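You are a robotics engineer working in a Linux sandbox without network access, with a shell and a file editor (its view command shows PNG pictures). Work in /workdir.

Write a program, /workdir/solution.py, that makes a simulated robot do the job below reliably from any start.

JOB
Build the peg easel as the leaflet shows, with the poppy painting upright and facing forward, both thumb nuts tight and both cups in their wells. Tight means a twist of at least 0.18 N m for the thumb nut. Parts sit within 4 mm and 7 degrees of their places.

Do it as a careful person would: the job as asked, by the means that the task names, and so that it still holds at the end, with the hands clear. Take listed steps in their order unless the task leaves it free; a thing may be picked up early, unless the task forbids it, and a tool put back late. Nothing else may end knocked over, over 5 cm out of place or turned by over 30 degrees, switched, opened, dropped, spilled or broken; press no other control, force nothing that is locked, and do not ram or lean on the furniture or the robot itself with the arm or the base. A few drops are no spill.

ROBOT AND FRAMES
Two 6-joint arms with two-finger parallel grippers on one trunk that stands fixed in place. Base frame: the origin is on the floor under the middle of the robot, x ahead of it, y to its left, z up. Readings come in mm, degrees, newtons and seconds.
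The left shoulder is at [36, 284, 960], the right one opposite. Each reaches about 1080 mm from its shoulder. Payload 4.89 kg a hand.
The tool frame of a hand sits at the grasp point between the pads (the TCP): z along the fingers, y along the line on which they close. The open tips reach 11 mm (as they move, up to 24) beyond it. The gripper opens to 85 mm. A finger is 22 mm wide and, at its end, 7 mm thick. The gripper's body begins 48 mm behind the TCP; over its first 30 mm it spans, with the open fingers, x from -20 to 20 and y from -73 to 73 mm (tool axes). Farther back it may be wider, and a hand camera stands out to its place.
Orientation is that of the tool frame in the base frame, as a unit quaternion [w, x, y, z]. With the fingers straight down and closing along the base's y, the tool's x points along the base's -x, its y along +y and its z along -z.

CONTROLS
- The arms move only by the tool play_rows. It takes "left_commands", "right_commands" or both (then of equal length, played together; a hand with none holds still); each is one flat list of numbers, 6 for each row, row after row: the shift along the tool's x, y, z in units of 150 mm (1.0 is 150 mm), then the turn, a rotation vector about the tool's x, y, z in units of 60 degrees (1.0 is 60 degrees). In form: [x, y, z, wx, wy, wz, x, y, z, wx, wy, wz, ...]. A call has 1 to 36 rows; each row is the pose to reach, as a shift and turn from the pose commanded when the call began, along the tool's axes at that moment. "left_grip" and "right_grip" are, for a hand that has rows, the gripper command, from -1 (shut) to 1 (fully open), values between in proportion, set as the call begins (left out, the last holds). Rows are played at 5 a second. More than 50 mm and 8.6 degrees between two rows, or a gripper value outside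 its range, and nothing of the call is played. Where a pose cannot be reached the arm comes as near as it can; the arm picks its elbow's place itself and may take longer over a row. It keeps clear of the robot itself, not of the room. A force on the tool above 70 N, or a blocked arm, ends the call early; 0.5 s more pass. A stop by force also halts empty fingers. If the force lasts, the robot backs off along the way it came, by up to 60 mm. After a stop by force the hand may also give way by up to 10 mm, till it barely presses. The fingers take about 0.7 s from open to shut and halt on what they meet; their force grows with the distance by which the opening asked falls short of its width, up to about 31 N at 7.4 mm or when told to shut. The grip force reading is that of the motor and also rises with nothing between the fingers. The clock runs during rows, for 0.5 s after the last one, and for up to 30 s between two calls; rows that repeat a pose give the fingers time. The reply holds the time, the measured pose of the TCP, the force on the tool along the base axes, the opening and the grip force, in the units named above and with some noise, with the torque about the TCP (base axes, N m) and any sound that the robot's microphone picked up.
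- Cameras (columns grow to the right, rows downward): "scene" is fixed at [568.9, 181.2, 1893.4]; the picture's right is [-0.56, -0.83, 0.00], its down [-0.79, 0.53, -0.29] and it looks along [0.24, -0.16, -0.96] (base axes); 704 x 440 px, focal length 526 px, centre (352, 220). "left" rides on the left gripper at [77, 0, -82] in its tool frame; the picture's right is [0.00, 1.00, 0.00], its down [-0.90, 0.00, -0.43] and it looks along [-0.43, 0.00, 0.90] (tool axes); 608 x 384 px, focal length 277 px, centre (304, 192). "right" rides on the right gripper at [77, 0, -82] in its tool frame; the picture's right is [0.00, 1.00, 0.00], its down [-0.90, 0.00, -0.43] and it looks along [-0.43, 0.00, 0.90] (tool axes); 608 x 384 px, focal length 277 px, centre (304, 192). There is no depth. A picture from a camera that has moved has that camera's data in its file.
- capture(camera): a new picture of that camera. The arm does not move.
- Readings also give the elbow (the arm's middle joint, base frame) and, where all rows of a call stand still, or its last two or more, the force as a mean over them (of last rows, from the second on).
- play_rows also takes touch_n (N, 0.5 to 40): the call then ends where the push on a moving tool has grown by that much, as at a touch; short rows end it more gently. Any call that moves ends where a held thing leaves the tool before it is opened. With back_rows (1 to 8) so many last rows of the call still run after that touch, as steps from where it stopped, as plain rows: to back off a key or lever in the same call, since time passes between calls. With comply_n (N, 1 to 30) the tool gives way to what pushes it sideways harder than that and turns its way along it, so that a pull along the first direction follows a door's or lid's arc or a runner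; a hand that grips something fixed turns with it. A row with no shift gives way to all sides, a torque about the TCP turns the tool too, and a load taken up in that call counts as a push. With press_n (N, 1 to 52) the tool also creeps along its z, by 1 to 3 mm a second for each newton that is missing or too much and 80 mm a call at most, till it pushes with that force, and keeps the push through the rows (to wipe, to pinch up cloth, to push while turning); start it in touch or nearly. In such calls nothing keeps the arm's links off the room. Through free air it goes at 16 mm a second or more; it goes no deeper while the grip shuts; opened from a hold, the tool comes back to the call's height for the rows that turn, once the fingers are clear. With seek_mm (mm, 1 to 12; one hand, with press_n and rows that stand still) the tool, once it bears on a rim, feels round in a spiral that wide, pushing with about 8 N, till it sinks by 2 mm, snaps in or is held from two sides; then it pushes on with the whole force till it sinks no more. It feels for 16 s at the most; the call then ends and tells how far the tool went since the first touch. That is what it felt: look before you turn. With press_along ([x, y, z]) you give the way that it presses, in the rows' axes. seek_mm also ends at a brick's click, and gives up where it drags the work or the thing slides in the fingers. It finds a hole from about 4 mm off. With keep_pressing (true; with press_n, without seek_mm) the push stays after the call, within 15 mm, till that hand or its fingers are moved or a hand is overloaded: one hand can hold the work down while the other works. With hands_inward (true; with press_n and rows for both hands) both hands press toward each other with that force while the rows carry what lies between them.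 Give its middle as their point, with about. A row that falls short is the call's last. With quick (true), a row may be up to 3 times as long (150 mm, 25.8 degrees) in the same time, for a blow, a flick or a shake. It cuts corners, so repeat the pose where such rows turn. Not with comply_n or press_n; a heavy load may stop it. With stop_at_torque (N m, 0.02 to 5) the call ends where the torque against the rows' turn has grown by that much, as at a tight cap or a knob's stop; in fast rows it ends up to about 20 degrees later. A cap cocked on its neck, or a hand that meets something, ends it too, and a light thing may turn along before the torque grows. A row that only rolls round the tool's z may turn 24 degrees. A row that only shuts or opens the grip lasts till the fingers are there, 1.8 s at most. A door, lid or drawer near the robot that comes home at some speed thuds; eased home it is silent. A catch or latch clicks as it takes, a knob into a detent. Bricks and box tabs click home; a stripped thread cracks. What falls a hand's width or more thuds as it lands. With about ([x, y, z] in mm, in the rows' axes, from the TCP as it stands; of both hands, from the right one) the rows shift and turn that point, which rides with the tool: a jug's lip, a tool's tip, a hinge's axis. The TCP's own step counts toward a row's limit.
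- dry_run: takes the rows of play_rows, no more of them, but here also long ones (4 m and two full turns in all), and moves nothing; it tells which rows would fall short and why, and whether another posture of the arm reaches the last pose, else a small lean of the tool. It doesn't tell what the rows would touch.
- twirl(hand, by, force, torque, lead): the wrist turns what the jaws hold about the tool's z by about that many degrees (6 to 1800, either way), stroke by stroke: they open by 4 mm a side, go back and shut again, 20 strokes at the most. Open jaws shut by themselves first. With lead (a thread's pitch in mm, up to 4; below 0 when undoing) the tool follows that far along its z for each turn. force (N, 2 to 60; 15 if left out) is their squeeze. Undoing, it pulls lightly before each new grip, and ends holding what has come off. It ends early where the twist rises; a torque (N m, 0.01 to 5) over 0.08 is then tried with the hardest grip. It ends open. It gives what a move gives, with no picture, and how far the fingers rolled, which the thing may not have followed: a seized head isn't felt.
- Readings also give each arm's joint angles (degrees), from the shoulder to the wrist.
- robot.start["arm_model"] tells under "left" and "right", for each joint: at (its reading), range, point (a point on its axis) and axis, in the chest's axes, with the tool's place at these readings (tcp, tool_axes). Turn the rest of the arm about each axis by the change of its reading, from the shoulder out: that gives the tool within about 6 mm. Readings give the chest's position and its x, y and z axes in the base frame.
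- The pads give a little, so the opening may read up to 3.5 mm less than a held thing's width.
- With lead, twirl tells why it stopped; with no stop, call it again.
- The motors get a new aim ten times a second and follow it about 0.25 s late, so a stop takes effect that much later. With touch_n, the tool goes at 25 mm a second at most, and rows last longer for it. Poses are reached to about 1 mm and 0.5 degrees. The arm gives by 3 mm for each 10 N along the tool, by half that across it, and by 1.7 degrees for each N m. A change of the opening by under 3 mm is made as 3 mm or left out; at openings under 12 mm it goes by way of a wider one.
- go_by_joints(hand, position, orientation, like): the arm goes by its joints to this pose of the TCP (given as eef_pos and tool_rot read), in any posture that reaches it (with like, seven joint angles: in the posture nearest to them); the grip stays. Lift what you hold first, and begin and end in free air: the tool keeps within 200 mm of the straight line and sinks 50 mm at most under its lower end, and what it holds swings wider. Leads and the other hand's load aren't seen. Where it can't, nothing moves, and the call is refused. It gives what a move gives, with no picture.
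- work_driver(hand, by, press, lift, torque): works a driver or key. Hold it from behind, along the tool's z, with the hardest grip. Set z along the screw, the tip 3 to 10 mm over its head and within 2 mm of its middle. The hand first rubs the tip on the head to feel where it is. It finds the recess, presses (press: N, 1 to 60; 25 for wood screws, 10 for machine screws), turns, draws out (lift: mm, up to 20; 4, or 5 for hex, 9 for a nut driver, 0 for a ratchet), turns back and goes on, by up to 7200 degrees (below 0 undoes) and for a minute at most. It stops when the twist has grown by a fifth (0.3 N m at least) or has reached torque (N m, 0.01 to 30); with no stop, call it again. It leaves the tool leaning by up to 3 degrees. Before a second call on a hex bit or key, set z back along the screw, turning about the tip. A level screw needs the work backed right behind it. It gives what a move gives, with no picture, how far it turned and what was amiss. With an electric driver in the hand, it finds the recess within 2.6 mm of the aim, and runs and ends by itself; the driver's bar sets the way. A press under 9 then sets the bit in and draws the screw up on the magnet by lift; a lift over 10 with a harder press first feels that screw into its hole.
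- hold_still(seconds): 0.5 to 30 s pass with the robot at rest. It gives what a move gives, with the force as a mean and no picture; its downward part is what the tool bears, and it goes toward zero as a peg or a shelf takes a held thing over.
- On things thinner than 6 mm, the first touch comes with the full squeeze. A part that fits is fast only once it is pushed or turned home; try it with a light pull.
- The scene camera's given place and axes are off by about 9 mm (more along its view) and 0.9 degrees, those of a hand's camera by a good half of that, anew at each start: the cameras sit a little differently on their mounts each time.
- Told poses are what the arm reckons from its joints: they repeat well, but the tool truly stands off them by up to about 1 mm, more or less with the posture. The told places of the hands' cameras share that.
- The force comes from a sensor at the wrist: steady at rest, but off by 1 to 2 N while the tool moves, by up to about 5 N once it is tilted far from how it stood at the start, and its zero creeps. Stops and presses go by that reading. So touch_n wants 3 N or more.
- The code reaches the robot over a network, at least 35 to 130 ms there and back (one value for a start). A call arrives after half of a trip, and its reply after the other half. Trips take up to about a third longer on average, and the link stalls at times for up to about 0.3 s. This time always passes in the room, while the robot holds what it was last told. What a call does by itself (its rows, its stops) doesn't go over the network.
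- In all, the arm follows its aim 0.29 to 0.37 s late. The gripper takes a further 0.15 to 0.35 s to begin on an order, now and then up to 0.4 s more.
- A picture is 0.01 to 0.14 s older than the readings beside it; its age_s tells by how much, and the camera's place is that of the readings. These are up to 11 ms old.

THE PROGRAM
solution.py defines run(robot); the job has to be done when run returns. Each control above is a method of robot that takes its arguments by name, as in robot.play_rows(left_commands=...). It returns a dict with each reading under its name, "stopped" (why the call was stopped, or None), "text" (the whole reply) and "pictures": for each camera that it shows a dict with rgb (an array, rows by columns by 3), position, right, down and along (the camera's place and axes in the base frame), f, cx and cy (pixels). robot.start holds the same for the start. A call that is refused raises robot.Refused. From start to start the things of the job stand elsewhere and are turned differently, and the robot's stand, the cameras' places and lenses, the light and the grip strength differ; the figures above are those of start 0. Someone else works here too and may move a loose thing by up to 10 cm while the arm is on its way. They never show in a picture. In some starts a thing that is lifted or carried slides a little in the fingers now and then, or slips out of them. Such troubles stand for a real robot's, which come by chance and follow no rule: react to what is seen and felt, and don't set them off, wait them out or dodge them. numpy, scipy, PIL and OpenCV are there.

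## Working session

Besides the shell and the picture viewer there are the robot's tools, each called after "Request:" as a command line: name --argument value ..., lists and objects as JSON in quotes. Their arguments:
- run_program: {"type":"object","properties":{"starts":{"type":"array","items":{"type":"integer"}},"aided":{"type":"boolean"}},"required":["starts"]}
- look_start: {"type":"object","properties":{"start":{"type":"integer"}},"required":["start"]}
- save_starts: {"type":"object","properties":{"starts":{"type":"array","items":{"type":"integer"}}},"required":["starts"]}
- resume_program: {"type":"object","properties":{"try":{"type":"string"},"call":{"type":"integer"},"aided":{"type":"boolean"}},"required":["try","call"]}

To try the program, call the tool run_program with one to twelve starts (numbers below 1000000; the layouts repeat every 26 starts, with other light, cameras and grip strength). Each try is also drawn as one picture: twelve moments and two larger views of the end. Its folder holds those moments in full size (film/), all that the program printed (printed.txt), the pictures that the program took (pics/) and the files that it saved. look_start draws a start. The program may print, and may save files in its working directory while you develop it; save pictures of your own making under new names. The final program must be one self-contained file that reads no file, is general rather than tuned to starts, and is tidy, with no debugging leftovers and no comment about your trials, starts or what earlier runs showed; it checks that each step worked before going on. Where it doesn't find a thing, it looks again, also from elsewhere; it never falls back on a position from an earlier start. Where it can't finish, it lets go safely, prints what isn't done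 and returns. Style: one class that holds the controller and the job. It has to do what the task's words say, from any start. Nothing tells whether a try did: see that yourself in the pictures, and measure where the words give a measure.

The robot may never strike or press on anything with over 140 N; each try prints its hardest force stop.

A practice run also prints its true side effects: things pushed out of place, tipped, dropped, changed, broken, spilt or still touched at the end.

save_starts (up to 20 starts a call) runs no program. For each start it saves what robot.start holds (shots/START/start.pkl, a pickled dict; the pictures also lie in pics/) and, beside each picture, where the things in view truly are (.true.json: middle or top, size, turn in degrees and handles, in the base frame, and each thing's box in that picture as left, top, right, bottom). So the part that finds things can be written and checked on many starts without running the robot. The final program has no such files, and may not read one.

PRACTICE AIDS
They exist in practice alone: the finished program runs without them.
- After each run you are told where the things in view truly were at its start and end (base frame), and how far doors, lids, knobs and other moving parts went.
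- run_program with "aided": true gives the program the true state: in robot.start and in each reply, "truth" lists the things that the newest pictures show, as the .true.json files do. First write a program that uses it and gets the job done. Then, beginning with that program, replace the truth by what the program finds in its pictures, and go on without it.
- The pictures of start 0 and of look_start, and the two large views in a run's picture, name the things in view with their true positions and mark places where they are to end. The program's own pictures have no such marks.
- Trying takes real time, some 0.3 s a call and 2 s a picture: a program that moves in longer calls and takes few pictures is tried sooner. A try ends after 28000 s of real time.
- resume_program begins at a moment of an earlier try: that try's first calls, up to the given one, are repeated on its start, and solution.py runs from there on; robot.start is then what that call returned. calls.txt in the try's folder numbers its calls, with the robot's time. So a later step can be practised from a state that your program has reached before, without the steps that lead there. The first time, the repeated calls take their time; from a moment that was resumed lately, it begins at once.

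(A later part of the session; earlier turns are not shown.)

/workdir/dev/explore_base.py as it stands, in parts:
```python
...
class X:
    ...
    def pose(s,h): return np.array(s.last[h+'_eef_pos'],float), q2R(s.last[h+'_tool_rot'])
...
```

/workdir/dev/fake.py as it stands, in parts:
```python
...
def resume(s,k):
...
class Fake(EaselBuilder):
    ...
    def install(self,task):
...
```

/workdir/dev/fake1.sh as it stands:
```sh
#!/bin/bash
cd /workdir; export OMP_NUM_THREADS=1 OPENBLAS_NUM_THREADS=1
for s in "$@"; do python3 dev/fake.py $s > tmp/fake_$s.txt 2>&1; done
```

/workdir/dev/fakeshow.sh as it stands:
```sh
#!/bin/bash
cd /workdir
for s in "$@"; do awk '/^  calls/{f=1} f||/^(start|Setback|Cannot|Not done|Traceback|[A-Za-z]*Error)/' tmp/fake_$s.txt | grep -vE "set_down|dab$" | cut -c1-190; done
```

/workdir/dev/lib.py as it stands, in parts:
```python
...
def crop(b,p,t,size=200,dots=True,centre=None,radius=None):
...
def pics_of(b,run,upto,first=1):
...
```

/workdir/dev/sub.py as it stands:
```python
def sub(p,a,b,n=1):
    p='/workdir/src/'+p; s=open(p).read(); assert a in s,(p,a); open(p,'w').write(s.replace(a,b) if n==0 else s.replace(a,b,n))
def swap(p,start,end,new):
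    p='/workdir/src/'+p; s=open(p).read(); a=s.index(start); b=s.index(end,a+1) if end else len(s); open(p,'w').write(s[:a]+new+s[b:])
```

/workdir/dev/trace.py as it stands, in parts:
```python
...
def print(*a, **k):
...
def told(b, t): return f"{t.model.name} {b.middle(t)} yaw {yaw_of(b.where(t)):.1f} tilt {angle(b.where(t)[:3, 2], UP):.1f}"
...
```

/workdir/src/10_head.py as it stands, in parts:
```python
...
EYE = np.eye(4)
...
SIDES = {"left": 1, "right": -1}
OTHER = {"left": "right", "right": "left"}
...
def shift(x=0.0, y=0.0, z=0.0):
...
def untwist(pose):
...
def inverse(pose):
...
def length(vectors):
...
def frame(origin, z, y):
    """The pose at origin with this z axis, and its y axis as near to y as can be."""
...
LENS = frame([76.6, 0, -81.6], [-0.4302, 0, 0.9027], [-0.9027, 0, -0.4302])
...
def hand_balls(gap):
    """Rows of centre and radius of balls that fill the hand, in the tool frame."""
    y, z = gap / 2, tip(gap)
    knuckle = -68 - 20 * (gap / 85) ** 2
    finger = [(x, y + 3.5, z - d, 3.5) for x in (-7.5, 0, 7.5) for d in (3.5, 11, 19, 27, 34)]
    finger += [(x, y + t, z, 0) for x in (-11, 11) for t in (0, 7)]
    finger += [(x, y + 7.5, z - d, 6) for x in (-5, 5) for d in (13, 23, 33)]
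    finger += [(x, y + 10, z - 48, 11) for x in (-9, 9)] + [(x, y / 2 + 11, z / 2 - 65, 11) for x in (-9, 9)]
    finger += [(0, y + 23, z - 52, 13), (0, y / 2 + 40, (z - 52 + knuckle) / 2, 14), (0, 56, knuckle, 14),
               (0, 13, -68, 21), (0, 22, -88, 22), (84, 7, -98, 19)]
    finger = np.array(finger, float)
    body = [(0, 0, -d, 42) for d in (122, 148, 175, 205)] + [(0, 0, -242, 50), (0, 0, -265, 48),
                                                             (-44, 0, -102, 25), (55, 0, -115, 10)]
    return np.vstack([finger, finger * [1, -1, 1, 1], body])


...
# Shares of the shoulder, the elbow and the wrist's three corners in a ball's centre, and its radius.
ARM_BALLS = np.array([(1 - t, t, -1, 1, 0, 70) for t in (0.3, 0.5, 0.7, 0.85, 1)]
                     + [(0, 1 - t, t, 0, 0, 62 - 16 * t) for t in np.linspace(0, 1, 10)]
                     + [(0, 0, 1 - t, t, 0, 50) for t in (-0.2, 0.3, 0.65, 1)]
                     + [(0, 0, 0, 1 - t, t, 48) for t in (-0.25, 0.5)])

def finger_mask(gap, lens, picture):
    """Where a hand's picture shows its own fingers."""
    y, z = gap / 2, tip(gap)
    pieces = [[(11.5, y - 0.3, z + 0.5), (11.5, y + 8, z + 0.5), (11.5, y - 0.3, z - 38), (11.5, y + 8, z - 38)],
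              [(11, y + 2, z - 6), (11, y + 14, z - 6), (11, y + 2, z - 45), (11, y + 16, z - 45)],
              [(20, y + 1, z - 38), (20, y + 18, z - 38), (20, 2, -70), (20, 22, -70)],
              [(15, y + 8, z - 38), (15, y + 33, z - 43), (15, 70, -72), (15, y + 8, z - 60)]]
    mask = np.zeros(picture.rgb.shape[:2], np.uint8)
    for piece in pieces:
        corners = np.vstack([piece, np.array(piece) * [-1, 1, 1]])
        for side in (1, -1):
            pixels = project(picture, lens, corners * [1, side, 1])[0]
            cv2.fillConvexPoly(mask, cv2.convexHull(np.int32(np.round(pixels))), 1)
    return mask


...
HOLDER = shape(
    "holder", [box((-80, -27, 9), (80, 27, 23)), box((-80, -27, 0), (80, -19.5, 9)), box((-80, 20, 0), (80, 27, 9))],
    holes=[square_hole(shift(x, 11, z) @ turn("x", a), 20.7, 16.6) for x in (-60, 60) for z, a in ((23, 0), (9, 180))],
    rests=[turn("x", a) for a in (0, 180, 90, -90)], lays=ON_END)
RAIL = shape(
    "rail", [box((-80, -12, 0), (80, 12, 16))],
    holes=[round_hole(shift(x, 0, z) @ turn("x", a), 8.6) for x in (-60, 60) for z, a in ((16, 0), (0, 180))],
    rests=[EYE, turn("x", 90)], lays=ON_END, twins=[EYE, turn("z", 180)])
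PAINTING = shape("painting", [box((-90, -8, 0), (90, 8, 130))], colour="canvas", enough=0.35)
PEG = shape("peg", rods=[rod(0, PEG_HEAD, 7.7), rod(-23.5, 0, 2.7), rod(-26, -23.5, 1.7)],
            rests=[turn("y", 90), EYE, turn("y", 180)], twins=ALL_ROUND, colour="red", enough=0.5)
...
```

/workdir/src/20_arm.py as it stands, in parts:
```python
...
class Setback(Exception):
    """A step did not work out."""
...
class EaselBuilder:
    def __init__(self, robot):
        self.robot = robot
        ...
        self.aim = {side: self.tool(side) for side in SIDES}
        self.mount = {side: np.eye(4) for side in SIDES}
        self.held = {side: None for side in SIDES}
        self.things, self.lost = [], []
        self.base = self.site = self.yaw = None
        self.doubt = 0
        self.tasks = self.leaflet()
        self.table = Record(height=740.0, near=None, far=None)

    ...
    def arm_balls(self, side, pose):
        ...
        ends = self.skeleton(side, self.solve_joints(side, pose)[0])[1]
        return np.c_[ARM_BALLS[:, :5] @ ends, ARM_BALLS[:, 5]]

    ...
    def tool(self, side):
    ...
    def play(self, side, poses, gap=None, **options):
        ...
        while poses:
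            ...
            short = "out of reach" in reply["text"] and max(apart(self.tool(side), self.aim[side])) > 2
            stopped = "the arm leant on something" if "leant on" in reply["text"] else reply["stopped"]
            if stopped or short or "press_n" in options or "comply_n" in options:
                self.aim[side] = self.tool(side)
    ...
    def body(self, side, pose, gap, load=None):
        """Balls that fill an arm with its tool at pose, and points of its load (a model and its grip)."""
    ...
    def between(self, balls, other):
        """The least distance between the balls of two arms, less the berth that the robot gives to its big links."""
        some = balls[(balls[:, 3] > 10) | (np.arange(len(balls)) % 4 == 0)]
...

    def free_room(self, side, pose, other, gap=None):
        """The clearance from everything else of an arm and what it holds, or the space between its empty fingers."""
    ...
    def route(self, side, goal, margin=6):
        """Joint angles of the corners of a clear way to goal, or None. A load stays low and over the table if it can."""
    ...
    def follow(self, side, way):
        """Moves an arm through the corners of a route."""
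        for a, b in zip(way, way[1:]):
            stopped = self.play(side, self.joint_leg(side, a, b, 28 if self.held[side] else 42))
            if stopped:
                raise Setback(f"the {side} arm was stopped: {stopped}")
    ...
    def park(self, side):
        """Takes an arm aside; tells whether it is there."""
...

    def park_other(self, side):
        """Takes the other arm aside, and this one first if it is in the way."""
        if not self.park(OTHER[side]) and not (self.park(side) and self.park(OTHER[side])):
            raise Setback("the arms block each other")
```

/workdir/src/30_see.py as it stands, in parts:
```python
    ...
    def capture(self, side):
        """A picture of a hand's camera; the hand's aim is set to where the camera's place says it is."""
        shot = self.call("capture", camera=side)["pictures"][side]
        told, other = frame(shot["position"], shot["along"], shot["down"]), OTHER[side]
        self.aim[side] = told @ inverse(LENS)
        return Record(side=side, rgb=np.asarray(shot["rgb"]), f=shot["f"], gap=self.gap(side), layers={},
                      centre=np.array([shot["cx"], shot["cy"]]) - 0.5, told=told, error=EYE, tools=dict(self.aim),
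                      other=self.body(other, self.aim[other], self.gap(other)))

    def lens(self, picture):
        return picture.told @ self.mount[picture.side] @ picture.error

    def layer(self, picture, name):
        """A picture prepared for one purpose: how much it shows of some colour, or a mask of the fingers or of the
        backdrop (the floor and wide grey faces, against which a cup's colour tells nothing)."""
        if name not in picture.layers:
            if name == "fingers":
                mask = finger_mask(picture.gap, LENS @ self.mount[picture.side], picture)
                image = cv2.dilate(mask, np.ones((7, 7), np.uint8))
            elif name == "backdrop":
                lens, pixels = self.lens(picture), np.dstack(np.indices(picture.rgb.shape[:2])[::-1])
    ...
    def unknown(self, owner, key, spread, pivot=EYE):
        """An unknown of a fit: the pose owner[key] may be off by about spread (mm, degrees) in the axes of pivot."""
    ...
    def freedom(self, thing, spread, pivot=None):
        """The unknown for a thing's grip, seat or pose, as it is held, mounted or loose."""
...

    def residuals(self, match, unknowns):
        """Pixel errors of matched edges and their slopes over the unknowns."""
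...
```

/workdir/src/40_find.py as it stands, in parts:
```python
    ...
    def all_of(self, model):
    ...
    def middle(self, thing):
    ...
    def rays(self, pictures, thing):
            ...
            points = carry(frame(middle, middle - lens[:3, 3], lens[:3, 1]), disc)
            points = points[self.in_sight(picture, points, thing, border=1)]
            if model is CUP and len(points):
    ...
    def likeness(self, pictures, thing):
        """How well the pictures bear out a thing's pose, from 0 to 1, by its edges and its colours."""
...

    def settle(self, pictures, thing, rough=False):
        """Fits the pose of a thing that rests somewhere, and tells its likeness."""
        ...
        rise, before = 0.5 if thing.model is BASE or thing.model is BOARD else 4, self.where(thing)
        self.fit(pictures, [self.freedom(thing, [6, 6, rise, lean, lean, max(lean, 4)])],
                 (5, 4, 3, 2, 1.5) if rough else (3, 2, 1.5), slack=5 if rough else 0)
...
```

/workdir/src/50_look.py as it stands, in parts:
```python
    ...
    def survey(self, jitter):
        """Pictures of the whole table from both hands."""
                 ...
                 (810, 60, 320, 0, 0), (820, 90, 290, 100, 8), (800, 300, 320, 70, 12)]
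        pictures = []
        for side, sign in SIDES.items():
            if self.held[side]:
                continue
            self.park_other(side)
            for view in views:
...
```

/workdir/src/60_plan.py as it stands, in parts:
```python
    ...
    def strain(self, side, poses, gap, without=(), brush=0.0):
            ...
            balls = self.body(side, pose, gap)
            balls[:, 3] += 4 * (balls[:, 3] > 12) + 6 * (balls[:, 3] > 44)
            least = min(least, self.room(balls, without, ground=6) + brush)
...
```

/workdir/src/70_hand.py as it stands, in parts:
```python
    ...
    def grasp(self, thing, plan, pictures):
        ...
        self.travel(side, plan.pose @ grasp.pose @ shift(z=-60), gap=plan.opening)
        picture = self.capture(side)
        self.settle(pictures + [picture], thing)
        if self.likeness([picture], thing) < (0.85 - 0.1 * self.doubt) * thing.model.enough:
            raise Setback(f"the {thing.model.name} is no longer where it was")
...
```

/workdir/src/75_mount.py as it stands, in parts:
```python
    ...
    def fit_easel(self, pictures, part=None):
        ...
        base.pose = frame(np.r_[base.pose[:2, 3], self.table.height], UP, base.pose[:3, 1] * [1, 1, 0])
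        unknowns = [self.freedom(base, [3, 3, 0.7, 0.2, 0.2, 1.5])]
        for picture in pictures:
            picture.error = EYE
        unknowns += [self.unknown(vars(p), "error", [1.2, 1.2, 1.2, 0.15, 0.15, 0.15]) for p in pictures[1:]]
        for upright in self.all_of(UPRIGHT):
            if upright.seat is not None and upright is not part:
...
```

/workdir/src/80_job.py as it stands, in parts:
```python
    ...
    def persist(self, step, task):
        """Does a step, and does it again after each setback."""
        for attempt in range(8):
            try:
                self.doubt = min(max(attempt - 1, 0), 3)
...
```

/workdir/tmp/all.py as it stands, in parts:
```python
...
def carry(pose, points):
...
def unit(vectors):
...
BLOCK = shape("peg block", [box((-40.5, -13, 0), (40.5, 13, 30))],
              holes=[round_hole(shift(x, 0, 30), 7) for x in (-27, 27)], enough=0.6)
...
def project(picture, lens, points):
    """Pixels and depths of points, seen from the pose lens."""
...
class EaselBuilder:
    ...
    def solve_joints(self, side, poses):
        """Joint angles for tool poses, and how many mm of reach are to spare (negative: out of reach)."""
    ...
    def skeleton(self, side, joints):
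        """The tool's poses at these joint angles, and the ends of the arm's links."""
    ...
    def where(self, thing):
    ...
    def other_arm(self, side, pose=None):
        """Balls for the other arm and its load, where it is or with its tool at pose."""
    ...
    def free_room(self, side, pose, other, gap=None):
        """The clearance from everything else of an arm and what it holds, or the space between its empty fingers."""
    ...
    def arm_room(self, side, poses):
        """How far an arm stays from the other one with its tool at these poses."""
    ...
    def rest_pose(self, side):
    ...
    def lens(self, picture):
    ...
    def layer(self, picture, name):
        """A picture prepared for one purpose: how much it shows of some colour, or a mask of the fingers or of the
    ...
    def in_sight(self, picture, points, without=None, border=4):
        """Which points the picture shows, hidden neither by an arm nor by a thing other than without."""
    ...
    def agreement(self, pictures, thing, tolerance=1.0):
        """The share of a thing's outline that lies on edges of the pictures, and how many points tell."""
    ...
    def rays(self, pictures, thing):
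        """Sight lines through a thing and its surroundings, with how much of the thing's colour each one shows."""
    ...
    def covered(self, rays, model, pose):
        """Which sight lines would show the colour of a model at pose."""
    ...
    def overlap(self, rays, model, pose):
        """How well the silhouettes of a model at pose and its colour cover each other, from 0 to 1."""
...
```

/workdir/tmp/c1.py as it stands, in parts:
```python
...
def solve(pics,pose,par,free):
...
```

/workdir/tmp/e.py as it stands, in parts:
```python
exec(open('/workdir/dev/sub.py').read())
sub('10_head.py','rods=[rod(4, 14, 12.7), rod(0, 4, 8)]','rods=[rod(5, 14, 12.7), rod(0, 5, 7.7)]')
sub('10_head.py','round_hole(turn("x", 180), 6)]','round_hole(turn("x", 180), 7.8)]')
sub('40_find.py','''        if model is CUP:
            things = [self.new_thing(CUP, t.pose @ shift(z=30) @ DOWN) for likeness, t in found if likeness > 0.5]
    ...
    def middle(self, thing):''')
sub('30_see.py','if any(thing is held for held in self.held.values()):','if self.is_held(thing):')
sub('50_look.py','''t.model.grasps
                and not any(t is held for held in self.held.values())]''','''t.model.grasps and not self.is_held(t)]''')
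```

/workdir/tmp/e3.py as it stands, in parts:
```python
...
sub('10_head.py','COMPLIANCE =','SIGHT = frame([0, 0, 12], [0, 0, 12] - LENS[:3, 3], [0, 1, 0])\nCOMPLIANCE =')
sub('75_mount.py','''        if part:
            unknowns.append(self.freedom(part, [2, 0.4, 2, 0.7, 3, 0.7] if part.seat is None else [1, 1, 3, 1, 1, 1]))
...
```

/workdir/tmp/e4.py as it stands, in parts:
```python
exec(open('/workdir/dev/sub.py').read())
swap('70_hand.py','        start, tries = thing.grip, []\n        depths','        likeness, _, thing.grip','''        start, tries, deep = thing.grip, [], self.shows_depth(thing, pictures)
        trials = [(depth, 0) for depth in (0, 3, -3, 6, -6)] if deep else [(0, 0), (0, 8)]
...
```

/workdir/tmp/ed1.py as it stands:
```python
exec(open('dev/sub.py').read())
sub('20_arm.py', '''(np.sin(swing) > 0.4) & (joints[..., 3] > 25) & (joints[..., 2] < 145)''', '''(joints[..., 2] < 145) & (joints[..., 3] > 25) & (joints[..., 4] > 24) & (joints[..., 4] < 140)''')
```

View /workdir/tmp/a.png

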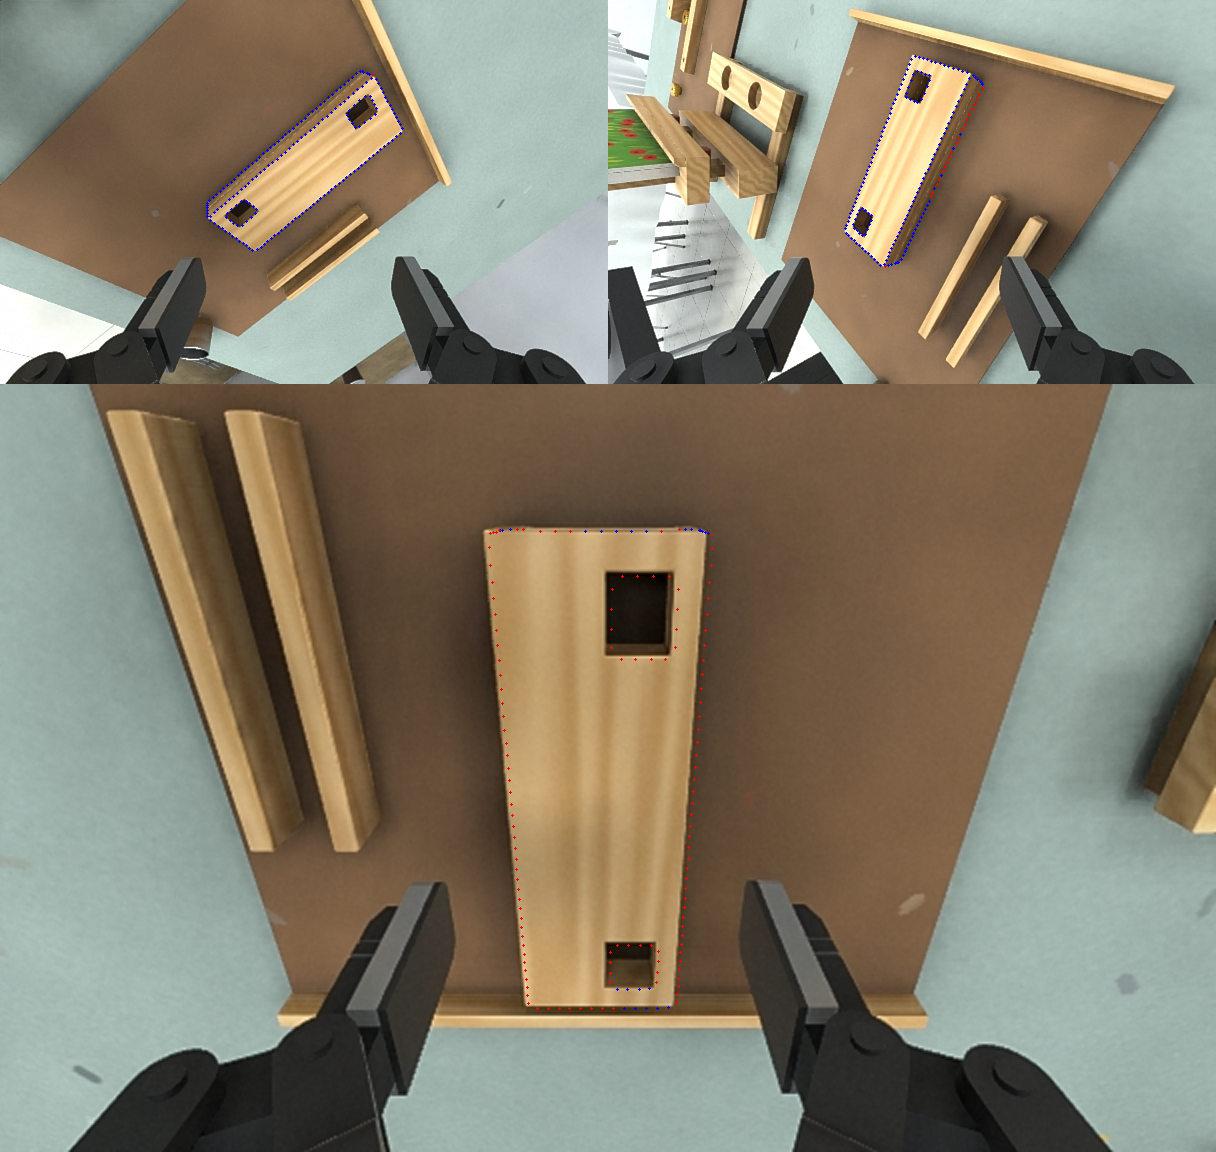

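```bash
cd /workdir && export OMP_NUM_THREADS=1 OPENBLAS_NUM_THREADS=1 && cat > tmp/e1.py <<'E'
exec(open('/workdir/dev/sub.py').read())
# drifts
sub('30_see.py','''    def residuals(self''','''    def drifts(self, pictures):
        """The unknowns for how far the arms' postures put the cameras off, against that of the first picture."""
        for picture in pictures:
            picture.error = EYE
        return [self.unknown(vars(p), "error", [1.2, 1.2, 1.2, 0.15, 0.15, 0.15]) for p in pictures[1:]]

    def residuals(self''')
sub('75_mount.py','''        unknowns = [self.freedom(base, [3, 3, 0.7, 0.2, 0.2, 1.5])]
        for picture in pictures:
            picture.error = EYE
        unknowns += [self.unknown(vars(p), "error", [1.2, 1.2, 1.2, 0.15, 0.15, 0.15]) for p in pictures[1:]]
''','''        unknowns = [self.freedom(base, [3, 3, 0.7, 0.2, 0.2, 1.5]), *self.drifts(pictures)]
''')
sub('40_find.py','def settle(self, pictures, thing, rough=False):','def settle(self, pictures, thing, rough=False, drifts=()):')
sub('40_find.py','''[self.freedom(thing, [6, 6, rise, lean, lean, max(lean, 4)])],''','''[self.freedom(thing, [6, 6, rise, lean, lean, max(lean, 4)]), *drifts],''')
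sub('70_hand.py','''        picture = self.capture(side)
        self.settle(pictures + [picture], thing)
        if self.likeness([picture], thing) <''','''        pictures = [self.capture(side)] + pictures
        self.settle(pictures, thing, drifts=self.drifts(pictures))
        if self.likeness(pictures[:1], thing) <''')
# trims
sub('30_see.py','''        told, other = frame(shot["position"], shot["along"], shot["down"]), OTHER[side]
''','''        told, other = frame(shot["position"], shot["along"], shot["down"]) @ self.trim[side], OTHER[side]
''')
sub('30_see.py','''told=told, error=EYE, tools=dict(self.aim),
                      other=self.body(other, self.aim[other], self.gap(other)))''','''told=told, error=EYE, tools=dict(self.aim),
                      read=self.tool(side) @ LENS, other=self.body(other, self.aim[other], self.gap(other)))

    def trim_cameras(self, pictures):
        """Takes out a steady offset between the place that a camera tells and the one that its hand's pose gives."""
        for side in SIDES:
            own = [picture for picture in pictures if picture.side == side]
            slopes = np.reshape([np.c_[p.told[:3, :3], np.eye(3)] for p in own], (-1, 6))
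            errors = np.ravel([(p.read - p.told)[:3, 3] for p in own])
            offset = np.linalg.solve(slopes.T @ slopes + np.diag([0.02] * 3 + [0.2] * 3), slopes.T @ errors)[:3]
            if length(offset) > 0.9:
                self.trim[side], self.aim[side] = shift(*offset), self.tool(side)
                for picture in own:
                    picture.told = picture.told @ self.trim[side]''')
sub('20_arm.py','''        self.mount = {side: np.eye(4) for side in SIDES}
''','''        self.trim = {side: EYE for side in SIDES}
        self.mount = {side: EYE for side in SIDES}
''')
sub('50_look.py','''        pictures = []
        for attempt in range(4):
            pictures += self.survey(jitter=attempt > 0)
            if not self.base:
''','''        pictures = self.survey(jitter=False)
        self.trim_cameras(pictures)
        for attempt in range(4):
            if attempt:
                pictures += self.survey(jitter=True)
            if not self.base:
''')
# berth
sub('10_head.py','''(0, 0, -242, 50), (0, 0, -265, 48),''','''(0, 0, -242, 64), (0, 0, -265, 62),''')
swap('10_head.py','ARM_BALLS = ','\n\n\ndef finger_mask','''ARM_BALLS = np.array([(1 - t, t, -1, 1, 0, 100) for t in (0.3, 0.5, 0.7, 0.85, 1)]
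                     + [(0, 1 - t, t, 0, 0, min(102 - 48 * t, 92)) for t in np.linspace(0, 1, 10)]
                     + [(0, 0, 1 - t, t, 0, 66) for t in (-0.2, 0.3, 0.65, 1)]
                     + [(0, 0, 0, 1 - t, t, 64) for t in (-0.25, 0.5)])''')
sub('20_arm.py','''        return np.c_[ARM_BALLS[:, :5] @ ends, ARM_BALLS[:, 5]]''','''        return np.c_[ARM_BALLS[:, :5] @ ends, ARM_BALLS[:, 5] + self.berth]''')
swap('20_arm.py','''        """The least distance between the balls of two arms''','''    def free_room''','''        """The least distance between the balls of two arms."""
        some = balls[(balls[:, 3] > 10) | (np.arange(len(balls)) % 4 == 0)]
        return (length(some[:, None, :3] - other[:, :3]) - some[:, 3:] - other[:, 3]).min()

''')
sub('60_plan.py','4 * (balls[:, 3] > 12) + 6 * (balls[:, 3] > 44)','4 * (balls[:, 3] > 12)')
sub('20_arm.py','        self.doubt = 0\n','        self.doubt = self.berth = 0\n')
sub('20_arm.py','''            stopped = "the arm leant on something" if "leant on" in reply["text"] else reply["stopped"]
''','''            stopped = reply["stopped"]
            if "leant on" in reply["text"]:
                stopped, self.berth = "it leant on something", min(self.berth + 6, 18)
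''')
sub('80_job.py','''        """Does a step, and does it again after each setback."""
''','''        """Does a step, and does it again after each setback."""
        self.berth = 0
''')
E
python3 tmp/e1.py && cat >> dev/lib.py <<'E'
_load=load
def load(path):
    b,e=_load(path); vars(b).setdefault('berth',0); return b,e
E
cat > tmp/q6.py <<'E'
exec(open('/workdir/dev/lib.py').read())
import re
def picno(run,call):
    # picture numbers of the capture calls up to this one
    caps=[int(l.split()[0]) for l in open(f'/workdir/runs/{run}/calls.txt') if 'capture' in l]
    files=sorted(int(f.split('/')[-1].split('_')[0]) for f in glob.glob(f'/workdir/runs/{run}/pics/*.png') if 'scene' not in f)
    files=[f for f in files if f>0]
    return [files[k] for k,c in enumerate(caps) if c<=call and k<len(files)]
for run,call,model,n,gap in (('036_start47',493,HOLDER,3,68),('036_start47',713,RAIL,3,38),('036_start60',261,PEG,4,30),('036_start60',283,PEG,4,30),('036_start66',486,PAINTING,3,30),('036_start50',152,PEG,4,23)):
    b,_=load(f'/workdir/runs/{run}/c{call:04d}_recover.pkl'); N=picno(run,call)[-n:]
    P=pics_of(b,run,N[-1],N[0]); P[-1].gap=gap
    t=min(b.all_of(model),key=lambda t:length(b.middle(t)-P[-1].told[:3,3])); s=t.pose
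    print(run,call,model.name,[round(float(b.likeness([p],t)),2) for p in P],end=' -> ')
    P=P[-1:]+P[:-1]; b.settle(P,t,drifts=b.drifts(P))
    print([round(float(b.likeness([p],t)),2) for p in P],untwist(inverse(s)@t.pose),[untwist(p.error)[:3].round(1) for p in P[1:]])
    if model is not HOLDER: cv2.imwrite(f'/workdir/tmp/a_{call}.png',np.hstack([c if c is not None else np.zeros((300,300,3),np.uint8) for c in (crop(b,p,t,300) for p in P)]+[np.zeros((300,300,3),np.uint8)]*(4-n))[...,::-1])
cv2.imwrite('/workdir/tmp/a.png',np.vstack([cv2.imread(f'/workdir/tmp/a_{c}.png') for c in (713,261,486,152)]))
E
python3 tmp/q6.py
```

```text
036_start47 493 holder [0.96, 0.91, 0.18] -> [0.96, 0.98, 0.93] [-0.57 -1.29 -0.92  0.11 -0.36  0.06] [array([0.1, 0.9, 0.1]), array([1. , 1.2, 0.3])]
036_start47 713 rail [0.9, 0.38, 0.14] -> [0.83, 0.92, 0.92] [-0.  0. -0. -0.  0.  0.] [array([ 0.4, -0.8, -2.2]), array([-1.1,  0.8, -0.5])]
036_start60 261 peg [0.75, 0.53, 0.71, 0.29] -> [0.36, 0.74, 0.58, 0.69] [-0.5   0.46 -0.19  0.03  0.09 -0.  ] [array([-0.1,  0.3, -0.2]), array([-0.4,  0.3, -0.3]), array([-0.7, -0. , -0.4])]
036_start60 283 peg [0.75, 0.53, 0.69, 0.25] -> [0.36, 0.75, 0.58, 0.68] [-0.75  0.1  -0.25 -1.01  0.52  0.  ] [array([0.2, 0.5, 0. ]), array([-0.8,  0.4, -0.8]), array([-0.6,  0. ,  0. ])]
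036_start66 486 painting [0.86, 0.02, 0.27] -> [0.48, 0.85, 0.02] [ 1.28  0.59  1.28 -0.04 -0.5  -0.06] [array([-0.5, -0.4,  0.2]), array([ 1. , -0.7, -0.1])]
036_start50 152 peg [0.54, 0.01, 0.53, 0.5] -> [0.8, 0.82, 0.0, 0.82] [-0.66 -0.97  0.07  0.64  0.38 -0.  ] [array([0.2, 0.4, 0.3]), array([-0.8,  0.4,  0.1]), array([-0.1,  0.3, -0.9])]
```

View /workdir/tmp/a.png

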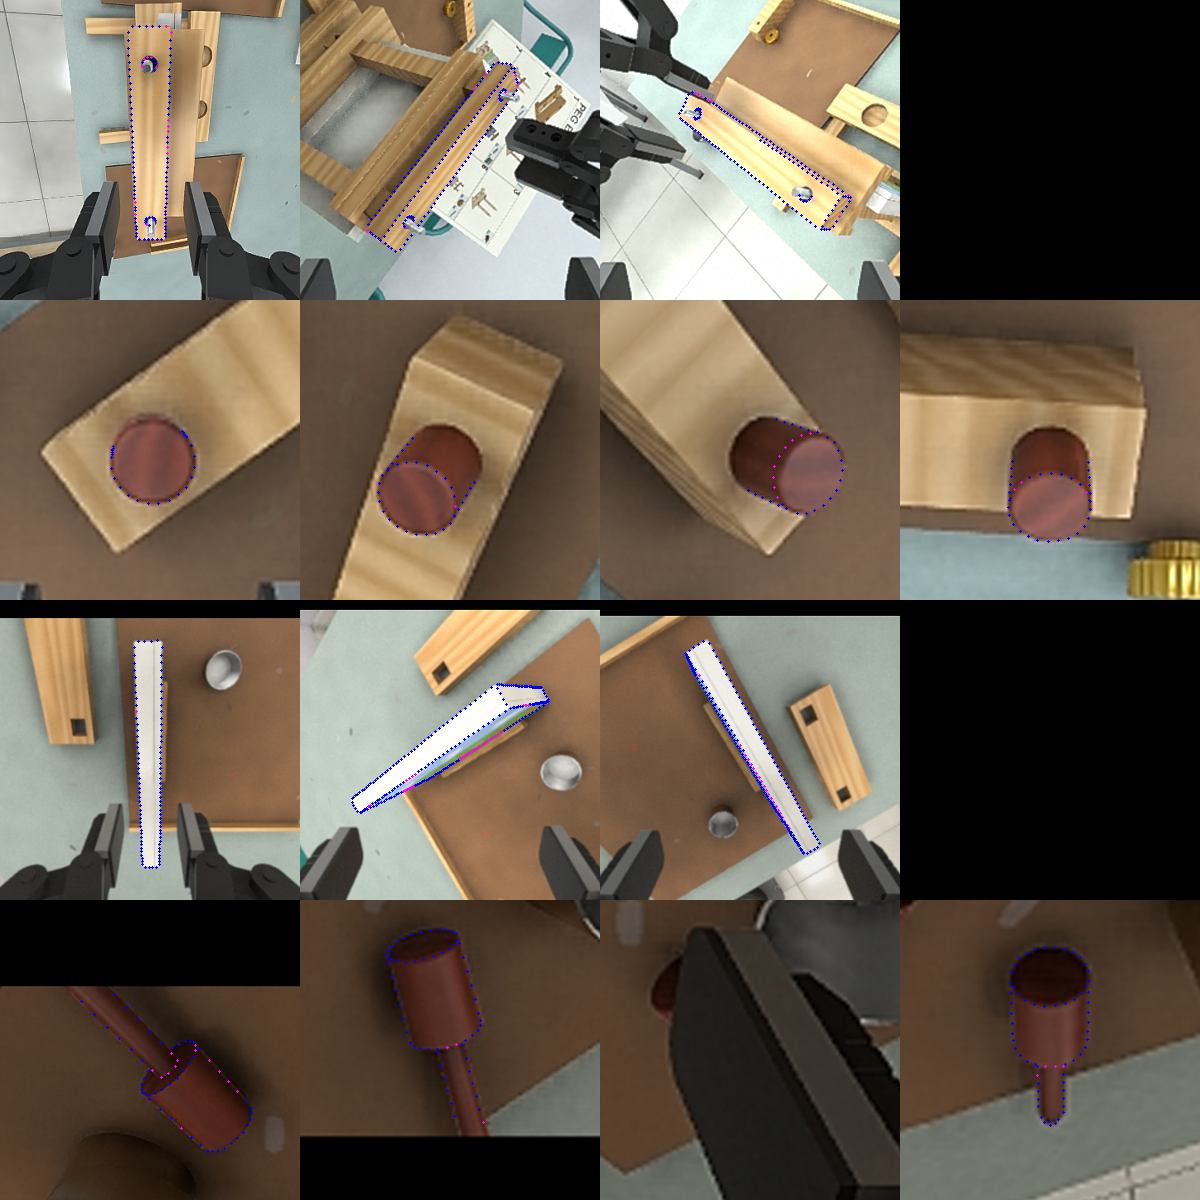

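```bash
cd /workdir && export OMP_NUM_THREADS=1 OPENBLAS_NUM_THREADS=1 && cat > tmp/q7.py <<'E'
exec(open('/workdir/tmp/q6.py').read().split('for run,call')[0])
run,call,model,n,gap='036_start60',261,PEG,4,30
b,_=load(f'/workdir/runs/{run}/c{call:04d}_recover.pkl'); N=picno(run,call)[-n:]
P=pics_of(b,run,N[-1],N[0]); P[-1].gap=gap
t=min(b.all_of(model),key=lambda t:length(b.middle(t)-P[-1].told[:3,3]))
for q in b.all_of(PEG)+b.all_of(BLOCK): print(q.model.name,b.where(q)[:3,3],b.where(q)[:3,2],q.seat is not None)
P=P[-1:]+P[:-1]; b.settle(P,t,drifts=b.drifts(P)); print(t.pose[:3,3],t.pose[:3,2])
o=[]
for p in P:
    r=b.rays([p],t); print(b.agreement([p],t),b.overlap(r,PEG,t.pose),b.covered(r,PEG,t.pose).sum(),r.tints.sum(),len(r.tints))
    q=Record(**vars(p)); q.rgb=np.uint8(255*np.dstack([b.layer(p,'red')]*3)); o.append(crop(b,q,t,300,False))
    u=np.int32(project(p,b.lens(p),carry(t.pose,[0,0,17.4]))[0]); print(p.rgb[u[1],u[0]])
cv2.imwrite('/workdir/tmp/a.png',np.hstack(o))
E
python3 tmp/q7.py; grep -n "peg" runs/036_start60/log.txt | sed -n 1,22p | cut -c1-160
```

```text
peg [ 775.55 -202.39  816.18] [-0.99 -0.01  0.15] True
peg [854.13 240.75 775.86] [0.01 0.01 1.  ] False
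peg block [881.68 243.61 746.09] [-0.  0.  1.] False
[854.78 240.95 775.66] [0.01 0.01 1.  ]
(np.float64(0.8914765422113402), np.float64(27.0)) 0.0 0 0.0 299
[132  78  69]
(np.float64(0.8913065067894543), np.float64(30.5)) 0.6403630595316204 36 29.456980770803057 390
[116  67  59]
(np.float64(0.6910262247353934), np.float64(29.0)) 0.509271314280436 38 25.726463518258242 313
[123  87  85]
(np.float64(0.8474782947423388), np.float64(30.5)) 0.5897599680826418 28 22.42574464622885 314
[137  92  87]
2:[28] survey; known ['base', 'parts board', 'parts board', 'ledge', 'holder', 'painting', 'upright', 'upright', 'rail', 'cup', 'cup', 'nut', 'nut', 'peg', 'peg
71:[178] === install peg t 335.2 real 477
72:[185] inspect left peg [803.43 223.43 754.65] yaw -48.0 tilt 90.7 like 0.8 3
73:[185] grasp left peg cost 4.4 open 30 tip [0.31 0.   3.5 ] z [-0.82  0.   -0.57] x [-0.57  0.    0.82] 
74:[189]   last look peg [0.76 0.76 0.73 0.77] points 53
95:[231] EXAMINED peg like 0.71 height 8.2 miss [0.3] lean 1.2 not home
96:[231]     TRUE easel peg [853.0, 240.0, 772.0] -84.0 0 on mast [-382.6   81.    30. ]
97:[231]     TRUE easel peg [768.0, -203.0, 817.0] -91.0 82 on mast [ 60.4 -11.7  55.9]
102:[248] EXAMINED peg like 0.79 height 0.3 miss [1.2] lean 3.3 HOME
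103:[248]     TRUE easel peg [853.0, 240.0, 772.0] -84.0 0 on mast [-381.5   82.5   29.3]
104:[248]     TRUE easel peg [780.0, -203.0, 815.0] -92.0 81 on mast [60.5 -3.6 55.4]
105:[248] === install peg t 479.2 real 630
106:[256] inspect left peg [854.29 240.24 771.72] yaw -0.0 tilt 1.7 like 0.74 3
107:[256] grasp left peg cost 5.1 open 30 tip [0.  0.  3.5] z [-0.34  0.   -0.94] x [-0.94  0.    0.34] 
108:[261]   last look peg [0.75 0.53 0.71 0.29] points 36
109:[261] SETBACK in grasp : the peg is no longer where it was
110:[261] PRINT Setback: the peg is no longer where it was.
112:[270] === install peg t 533.5 real 682
113:[278] inspect left peg [854.62 240.27 771.67] yaw 0.2 tilt 1.9 like 0.74 3
114:[278] grasp left peg cost 5.2 open 30 tip [0.  0.  3.5] z [-0.34  0.   -0.94] x [-0.94  0.    0.34] 
115:[283]   last look peg [0.75 0.53 0.69 0.25] points 29
116:[283] SETBACK in grasp : the peg is no longer where it was
```

View /workdir/tmp/a.png

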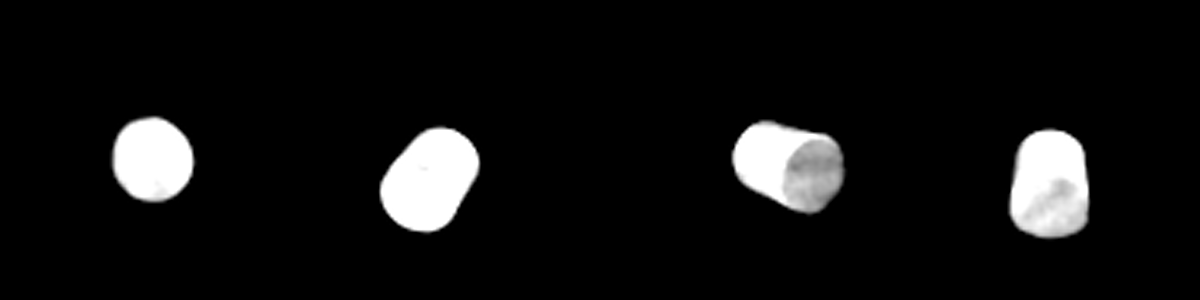

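```bash
cd /workdir && export OMP_NUM_THREADS=1 OPENBLAS_NUM_THREADS=1 && python3 - <<'E'
exec(open('/workdir/dev/sub.py').read())
sub('40_find.py','points = points[self.in_sight(picture, points, thing, border=1)]','points = points[self.in_sight(picture, points + 6 * unit(lens[:3, 3] - points), thing, border=1)]')
E
python3 tmp/q7.py | tail -8; (dev/fake1.sh 0 1 2 3 4 5 6 7 8 9 10 11 12 & dev/fake1.sh 13 14 15 16 17 18 19 20 21 22 23 24 25; wait) ; dev/fakeshow.sh $(seq 0 25)
```

```text
(np.float64(0.8914765422113402), np.float64(27.0)) 0.7144403947025433 58 48.68310507935166 506
[132  78  69]
(np.float64(0.8913065067894543), np.float64(30.5)) 0.768924263341356 71 62.28380677290261 468
[116  67  59]
(np.float64(0.6910262247353934), np.float64(29.0)) 0.6440273318648011 72 54.20620333955594 376
[123  87  85]
(np.float64(0.8474782947423388), np.float64(30.5)) 0.7529645383866661 64 55.73711635961081 434
[137  92  87]
Still running in the background as job /tmp/bash_jobs.1000/8d95d1d2932d (pid 12071).
```

```bash
cd /workdir; ls -lt tmp/fake_*.txt | head -30 | awk '{print $8,$9}' | tr '\n' ' '; dev/fakeshow.sh 0 1 2 3 4 5 6 7 13 14 15 16 17 18 19
```

```text
23:13 tmp/fake_10.txt 23:12 tmp/fake_25.txt 23:11 tmp/fake_24.txt 23:11 tmp/fake_23.txt 23:10 tmp/fake_9.txt 23:10 tmp/fake_22.txt 23:09 tmp/fake_8.txt 23:07 tmp/fake_21.txt 23:07 tmp/fake_7.txt 23:06 tmp/fake_20.txt 23:06 tmp/fake_6.txt 23:05 tmp/fake_19.txt 23:04 tmp/fake_18.txt 23:04 tmp/fake_5.txt 23:02 tmp/fake_4.txt 23:01 tmp/fake_17.txt 23:01 tmp/fake_3.txt 23:00 tmp/fake_16.txt 23:00 tmp/fake_2.txt 22:58 tmp/fake_15.txt 22:58 tmp/fake_1.txt 22:56 tmp/fake_14.txt 22:54 tmp/fake_0.txt 22:54 tmp/fake_13.txt 20:53 tmp/fake_b.txt 20:53 tmp/fake_a.txt 20:14 tmp/fake_12.txt 20:12 tmp/fake_11.txt start 0
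  calls 689 pics 188 rows 4500 100s 
     ?base at True [800.   -39.51] -90 near 660 
     ?base at True [800.    -7.51] 87 near 660 
     grasp left nut 10.5 open 40 z [-0.42  0.   -0.91] DETOUR 3
start 1
  calls 748 pics 196 rows 4871 197s 
     ?base at True [ 758.   -139.62] -90 near 610 
     grasp left peg 18.8 open 19.4 z [-0.94  0.    0.34] DETOUR 3 
     grasp left peg 16.0 open 58 z [ 0.  1. -0.] DETOUR 3 
     ?base at True [ 758.   -119.62] 76 near 610
start 2
  calls 730 pics 190 rows 4759 133s 
     ?base at True [ 758. -154.] -90 near 610 
     grasp left peg 15.9 open 58 z [ 0.  1. -0.] DETOUR 3 
     ?base at True [ 758. -118.] 75 near 610
start 3
  calls 689 pics 184 rows 4526 82s 
     ?base at True [758. -55.] -90 near 610 
     ?base at True [758. -11.] 86 near 610
start 4
  calls 680 pics 184 rows 4467 72s 
     ?base at True [800.    -1.77] -90 near 660 
     ?base at True [800.    30.23] 92 near 660
start 5
  calls 672 pics 182 rows 4382 86s 
     ?base at True [758.   -96.57] -90 near 610 
     ?base at True [758.   -60.57] 81 near 610
start 6
  calls 698 pics 188 rows 4519 119s 
     ?base at True [758. -54.] -90 near 610 
     ?base at True [758.  -6.] 87 near 610 
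     grasp left nut 15.8 open 40 z [-0.82  0.   -0.57] DETOUR 3
start 7
  calls 665 pics 182 rows 4434 69s 
     ?base at True [800.   53.5] -90 near 660 
     ?base at True [800.   89.5] 98 near 660 
start 13
  calls 675 pics 184 rows 4421 69s 
     ?base at True [758.    50.99] -90 near 610 
     ?base at True [758.    90.99] 98 near 610
start 14
  calls 740 pics 199 rows 4764 141s 
     ?base at False [880. -30.] 83 near 660 
     ?base at True [800.   -53.01] -90 near 660 
     ?base at True [800.    -9.01] 87 near 660 
     grasp left nut 10.8 open 40 z [-0.42  0.   -0.91] DETOUR 3 
     grasp left nut 14.3 open 33 z [-0.82  0.   -0.57] DETOUR 3
start 15
  calls 710 pics 188 rows 4639 113s 
     ?base at True [ 758.   -142.07] -90 near 610 
     ?base at True [ 758.   -118.07] 76 near 610 
     grasp left nut 10.5 open 40 z [-0.42  0.   -0.91] DETOUR 3 
     ?slow route right False 3s [647. 212. 821.] [848. -94. 828.] [-0.17  0.04 -0.98] travel [32, 15] 
     ?slow route right False 3s [647. 212. 821.] [848. -94. 828.] [-0.17  0.04 -0.98] travel [32, 15]
start 16
  calls 700 pics 186 rows 4605 109s 
     ?base at True [ 828.   -143.57] -90 near 710 
     ?base at True [ 828.   -115.57] 77 near 710 
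     grasp right nut 13.5 open 33 z [-0.71  0.   -0.71] DETOUR 3 
start 17
  calls 679 pics 184 rows 4475 94s 
     ?base at True [758. -88.] -90 near 610 
     ?base at True [758. -60.] 81 near 610
start 18
  calls 741 pics 196 rows 4826 164s 
     ?base at True [ 828. -154.] -90 near 710 
     grasp left peg 19.6 open 19.4 z [-1.  0. -0.] DETOUR 3 
     ?base at True [ 828. -118.] 77 near 710 
     grasp left nut 13.8 open 40 z [-0.71  0.   -0.71] DETOUR 3 
start 19
Setback: the arms block each other.
Setback: the arms block each other.
Setback: the arms block each other.
Setback: the arms block each other.
Setback: the arms block each other.
Setback: the arms block each other.
Setback: the arms block each other.
Setback: the arms block each other.
Cannot go on: too many setbacks.
Not done: upright, peg, peg, ledge, painting, holder, rail, nut, nut, cup, cup
  calls 103 pics 30 rows 603 36s 
     ?base at True [800.   -42.68] -90 near 660 
     !RECOVER 
     !RECOVER 
     !RECOVER 
     !RECOVER 
     !RECOVER 
     !RECOVER 
     !RECOVER
```

```bash
cd /workdir && export OMP_NUM_THREADS=1 OPENBLAS_NUM_THREADS=1 && dev/fakeshow.sh 8 9 20 21 22 23 24 25 | grep -vE "base at True|^  calls"; head -14 tmp/fake_19.txt | cut -c1-200; cat > tmp/q8.py <<'E'
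exec(open('/workdir/dev/fake.py').read().split("if __name__")[0])
b,task=resume(19,1)
import traceback
try: b.install(task)
except Setback: traceback.print_exc()
for s in SIDES:
    print(s,b.aim[s][:3,3],b.aim[s][:3,2],b.solve_joints(s,b.aim[s]),b.free_room(s,b.aim[s],b.other_arm(s)),b.arm_room(s,[b.aim[s]]),b.held[s] and b.held[s].model.name, b.free_room(s,b.rest_pose(s),b.other_arm(s)))
    print(b.skeleton(s,b.solve_joints(s,b.aim[s])[0])[1].round())
E
python3 tmp/q8.py 2>&1 | tail -32
```

```text
start 8
     grasp left nut 11.2 open 40 z [-0.71  0.   -0.71] DETOUR 3 
start 9
start 20
start 21
start 22
     grasp left peg 18.1 open 30 z [-1.  0. -0.] DETOUR 3 
start 23
start 24
Setback: the arms block each other.
Setback: the arms block each other.
Setback: the arms block each other.
Setback: the arms block each other.
Setback: the arms block each other.
Setback: the arms block each other.
Setback: the arms block each other.
Setback: the arms block each other.
Cannot go on: too many setbacks.
Not done: upright, peg, peg, ledge, painting, holder, rail, nut, nut, cup, cup
     !RECOVER 
     !RECOVER 
     !RECOVER 
     !RECOVER 
     !RECOVER 
     !RECOVER 
     !RECOVER
start 25
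start 19
  [6 1s] grasp right base 3.0 open 62 z [ 0.  0. -1.]  2
  [25 1s] ?base at True [800.   -42.68] -90 near 660
  [30 3s] grasp left upright 2.0 open 34 z [ 0.    0.95 -0.31]  2
  [66 4s] done upright calls 41 pics 13 rows 255 held 51 off 0 [['0.8@186'], ['0.8@191', '1.0@191'], ['0.0@197']]
  [72 6s] grasp left upright 2.0 open 34 z [ 0.    0.95 -0.31]  2
Setback: the arms block each other.
  [103 11s] !RECOVER
Setback: the arms block each other.
  [103 15s] !RECOVER
Setback: the arms block each other.
  [103 18s] !RECOVER
Setback: the arms block each other.
  [103 21s] !RECOVER
  [72 2s] grasp left upright 2.0 open 34 z [ 0.    0.95 -0.31]  2
Traceback (most recent call last):
  File "/workdir/tmp/q8.py", line 4, in <module>
    try: b.install(task)
         ~~~~~~~~~^^^^^^
  File "<string>", line 95, in install
  File "/workdir/tmp/all.py", line 2033, in install
    pictures = self.examine(task)
  File "/workdir/tmp/all.py", line 2011, in examine
    pictures += self.look_at(side, points, 180 + 0.7 * thing.model.radius, 2, (35, 55, 70), thing)
                ~~~~~~~~~~~~^^^^^^^^^^^^^^^^^^^^^^^^^^^^^^^^^^^^^^^^^^^^^^^^^^^^^^^^^^^^^^^^^^^^^^
  File "/workdir/tmp/all.py", line 1355, in look_at
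    self.park_other(side)
    ~~~~~~~~~~~~~~~^^^^^^
  File "/workdir/tmp/all.py", line 786, in park_other
    raise Setback("the arms block each other")
Setback: the arms block each other
left [ 676.63   26.42 1010.36] [ 0.94 -0.11 -0.31] (array([ 28.76,  35.77, 107.44, 213.93, 110.75, 105.96]), array(329.85)) 15.473875693972502 30.473875693972502 None 200.05724656629042
[[  60.  420.  960.]
 [ 278.  300. 1305.]
 [ 484.  187.  991.]
 [ 419.   70.  991.]
 [ 448.   54. 1085.]]
right [763.55 106.12 979.71] [ 0.28 -0.33 -0.9 ] (array([ 34.85,  63.17,  20.68,  86.24, 115.5 , 139.34]), array(10.24)) 15.473875693972502 30.473875693972502 None 267.57486594981566
[[  60. -420.  960.]
 [ 371. -203. 1152.]
 [ 691.   19. 1194.]
 [ 615.  129. 1194.]
 [ 697.  186. 1198.]]
```

```bash
cd /workdir && export OMP_NUM_THREADS=1 OPENBLAS_NUM_THREADS=1 && python3 - <<'E'
exec(open('/workdir/dev/sub.py').read())
swap('20_arm.py','    def park_other',None,'''    def park_other(self, side):
        """Takes the other arm aside; if this one is in the way it goes first, or both go back the way they came."""
        for hand, pose in [(side, self.rest_pose(side))] + self.trail[:-17:-1]:
            if self.park(OTHER[side]):
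                return
            way = self.route(hand, pose)
            if way is not None:
                self.follow(hand, way)
        raise Setback("the arms block each other")
''')
sub('20_arm.py','''        for a, b in zip(way, way[1:]):
            stopped = self.play''','''        for a, b in zip(way, way[1:]):
            self.trail.append((side, self.aim[side]))
            stopped = self.play''')
sub('20_arm.py','self.things, self.lost = [], []','self.things, self.lost, self.trail = [], [], []')
E
tail -c 600 src/20_arm.py; head -c 200 src/30_see.py; dev/fake1.sh 19 24;  dev/fakeshow.sh 10 11 12 19 24; grep -E "grasp|done" tmp/fake_19.txt | cut -c1-150 | head -8
```

```text
oute(side, goal, margin)
            if way is not None:
                self.follow(side, way)
                return True
        return False

    def park_other(self, side):
        """Takes the other arm aside; if this one is in the way it goes first, or both go back the way they came."""
        for hand, pose in [(side, self.rest_pose(side))] + self.trail[:-17:-1]:
            if self.park(OTHER[side]):
                return
            way = self.route(hand, pose)
            if way is not None:
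                self.follow(hand, way)
        raise Setback("the arms block each other")
    # ------------------------------------------------------------ pictures and edge fitting

    def capture(self, side):
        """A picture of a hand's camera; the hand's aim is set to where the cstart 10
  calls 717 pics 194 rows 4705 143s 
     ?base at True [800.   -37.03] -90 near 660 
     ?base at True [800.    -9.03] 88 near 660 
     grasp left nut 11.1 open 40 z [-0.42  0.   -0.91] DETOUR 3 
     grasp left nut 10.1 open 40 z [-0.42  0.   -0.91] DETOUR 3
start 11
  calls 735 pics 196 rows 4765 188s 
     ?base at True [758.   -48.26] -90 near 610 
     ?slow route right False 3s [ 785.  -72. 1129.] [ 826. -104.  867.] [-0.37  0.79 -0.48] travel [59, 16] 
     grasp left peg 16.2 open 58 z [ 0.  1. -0.] DETOUR 3 
     ?base at True [758.    -8.26] 87 near 610 
     grasp left nut 10.9 open 40 z [-0.42  0.   -0.91] DETOUR 3
start 12
start 19
  calls 711 pics 190 rows 4735 114s 
     ?base at True [800.   -42.68] -90 near 660 
     !HIT left -1.2 208.0 (np.float64(-1.2), 'peg block', 1, array([  5., -18.,   1.]), np.float64(6.0)) grasp 
     ?base at True [800.    -6.68] 87 near 660 
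     grasp left nut 10.9 open 40 z [-0.42  0.   -0.91] DETOUR 3
start 24
  calls 707 pics 190 rows 4614 109s 
     ?base at True [800.   -46.51] -90 near 660 
     ?base at True [800.    -6.51] 87 near 660 
     grasp left nut 12.2 open 40 z [-0.71  0.   -0.71] DETOUR 3
  [6 1s] grasp right base 3.0 open 62 z [ 0.  0. -1.]  2
  [30 4s] grasp left upright 2.0 open 34 z [ 0.    0.95 -0.31]  2
  [66 6s] done upright calls 41 pics 13 rows 255 held 51 off 0 [['0.8@186'], ['0.8@191', '1.0@191'], ['0.0@197']]
  [72 8s] grasp left upright 2.0 open 34 z [ 0.    0.95 -0.31]  2
  [108 16s] done upright calls 42 pics 13 rows 260 held 50 off 0 [['0.8@295'], ['0.6@306', '0.9@306'], ['0.0@314']]
  [116 24s] grasp left peg 6.2 open 30 z [-0.82  0.   -0.57]  3
  [169 28s] done peg calls 61 pics 18 rows 420 held 58 off 0 [['1.0@189'], ['1.0@191', '1.0@191'], ['0.2@193']]
  [177 33s] grasp left peg 15.9 open 22 z [-0.98  0.   -0.17]  3
```

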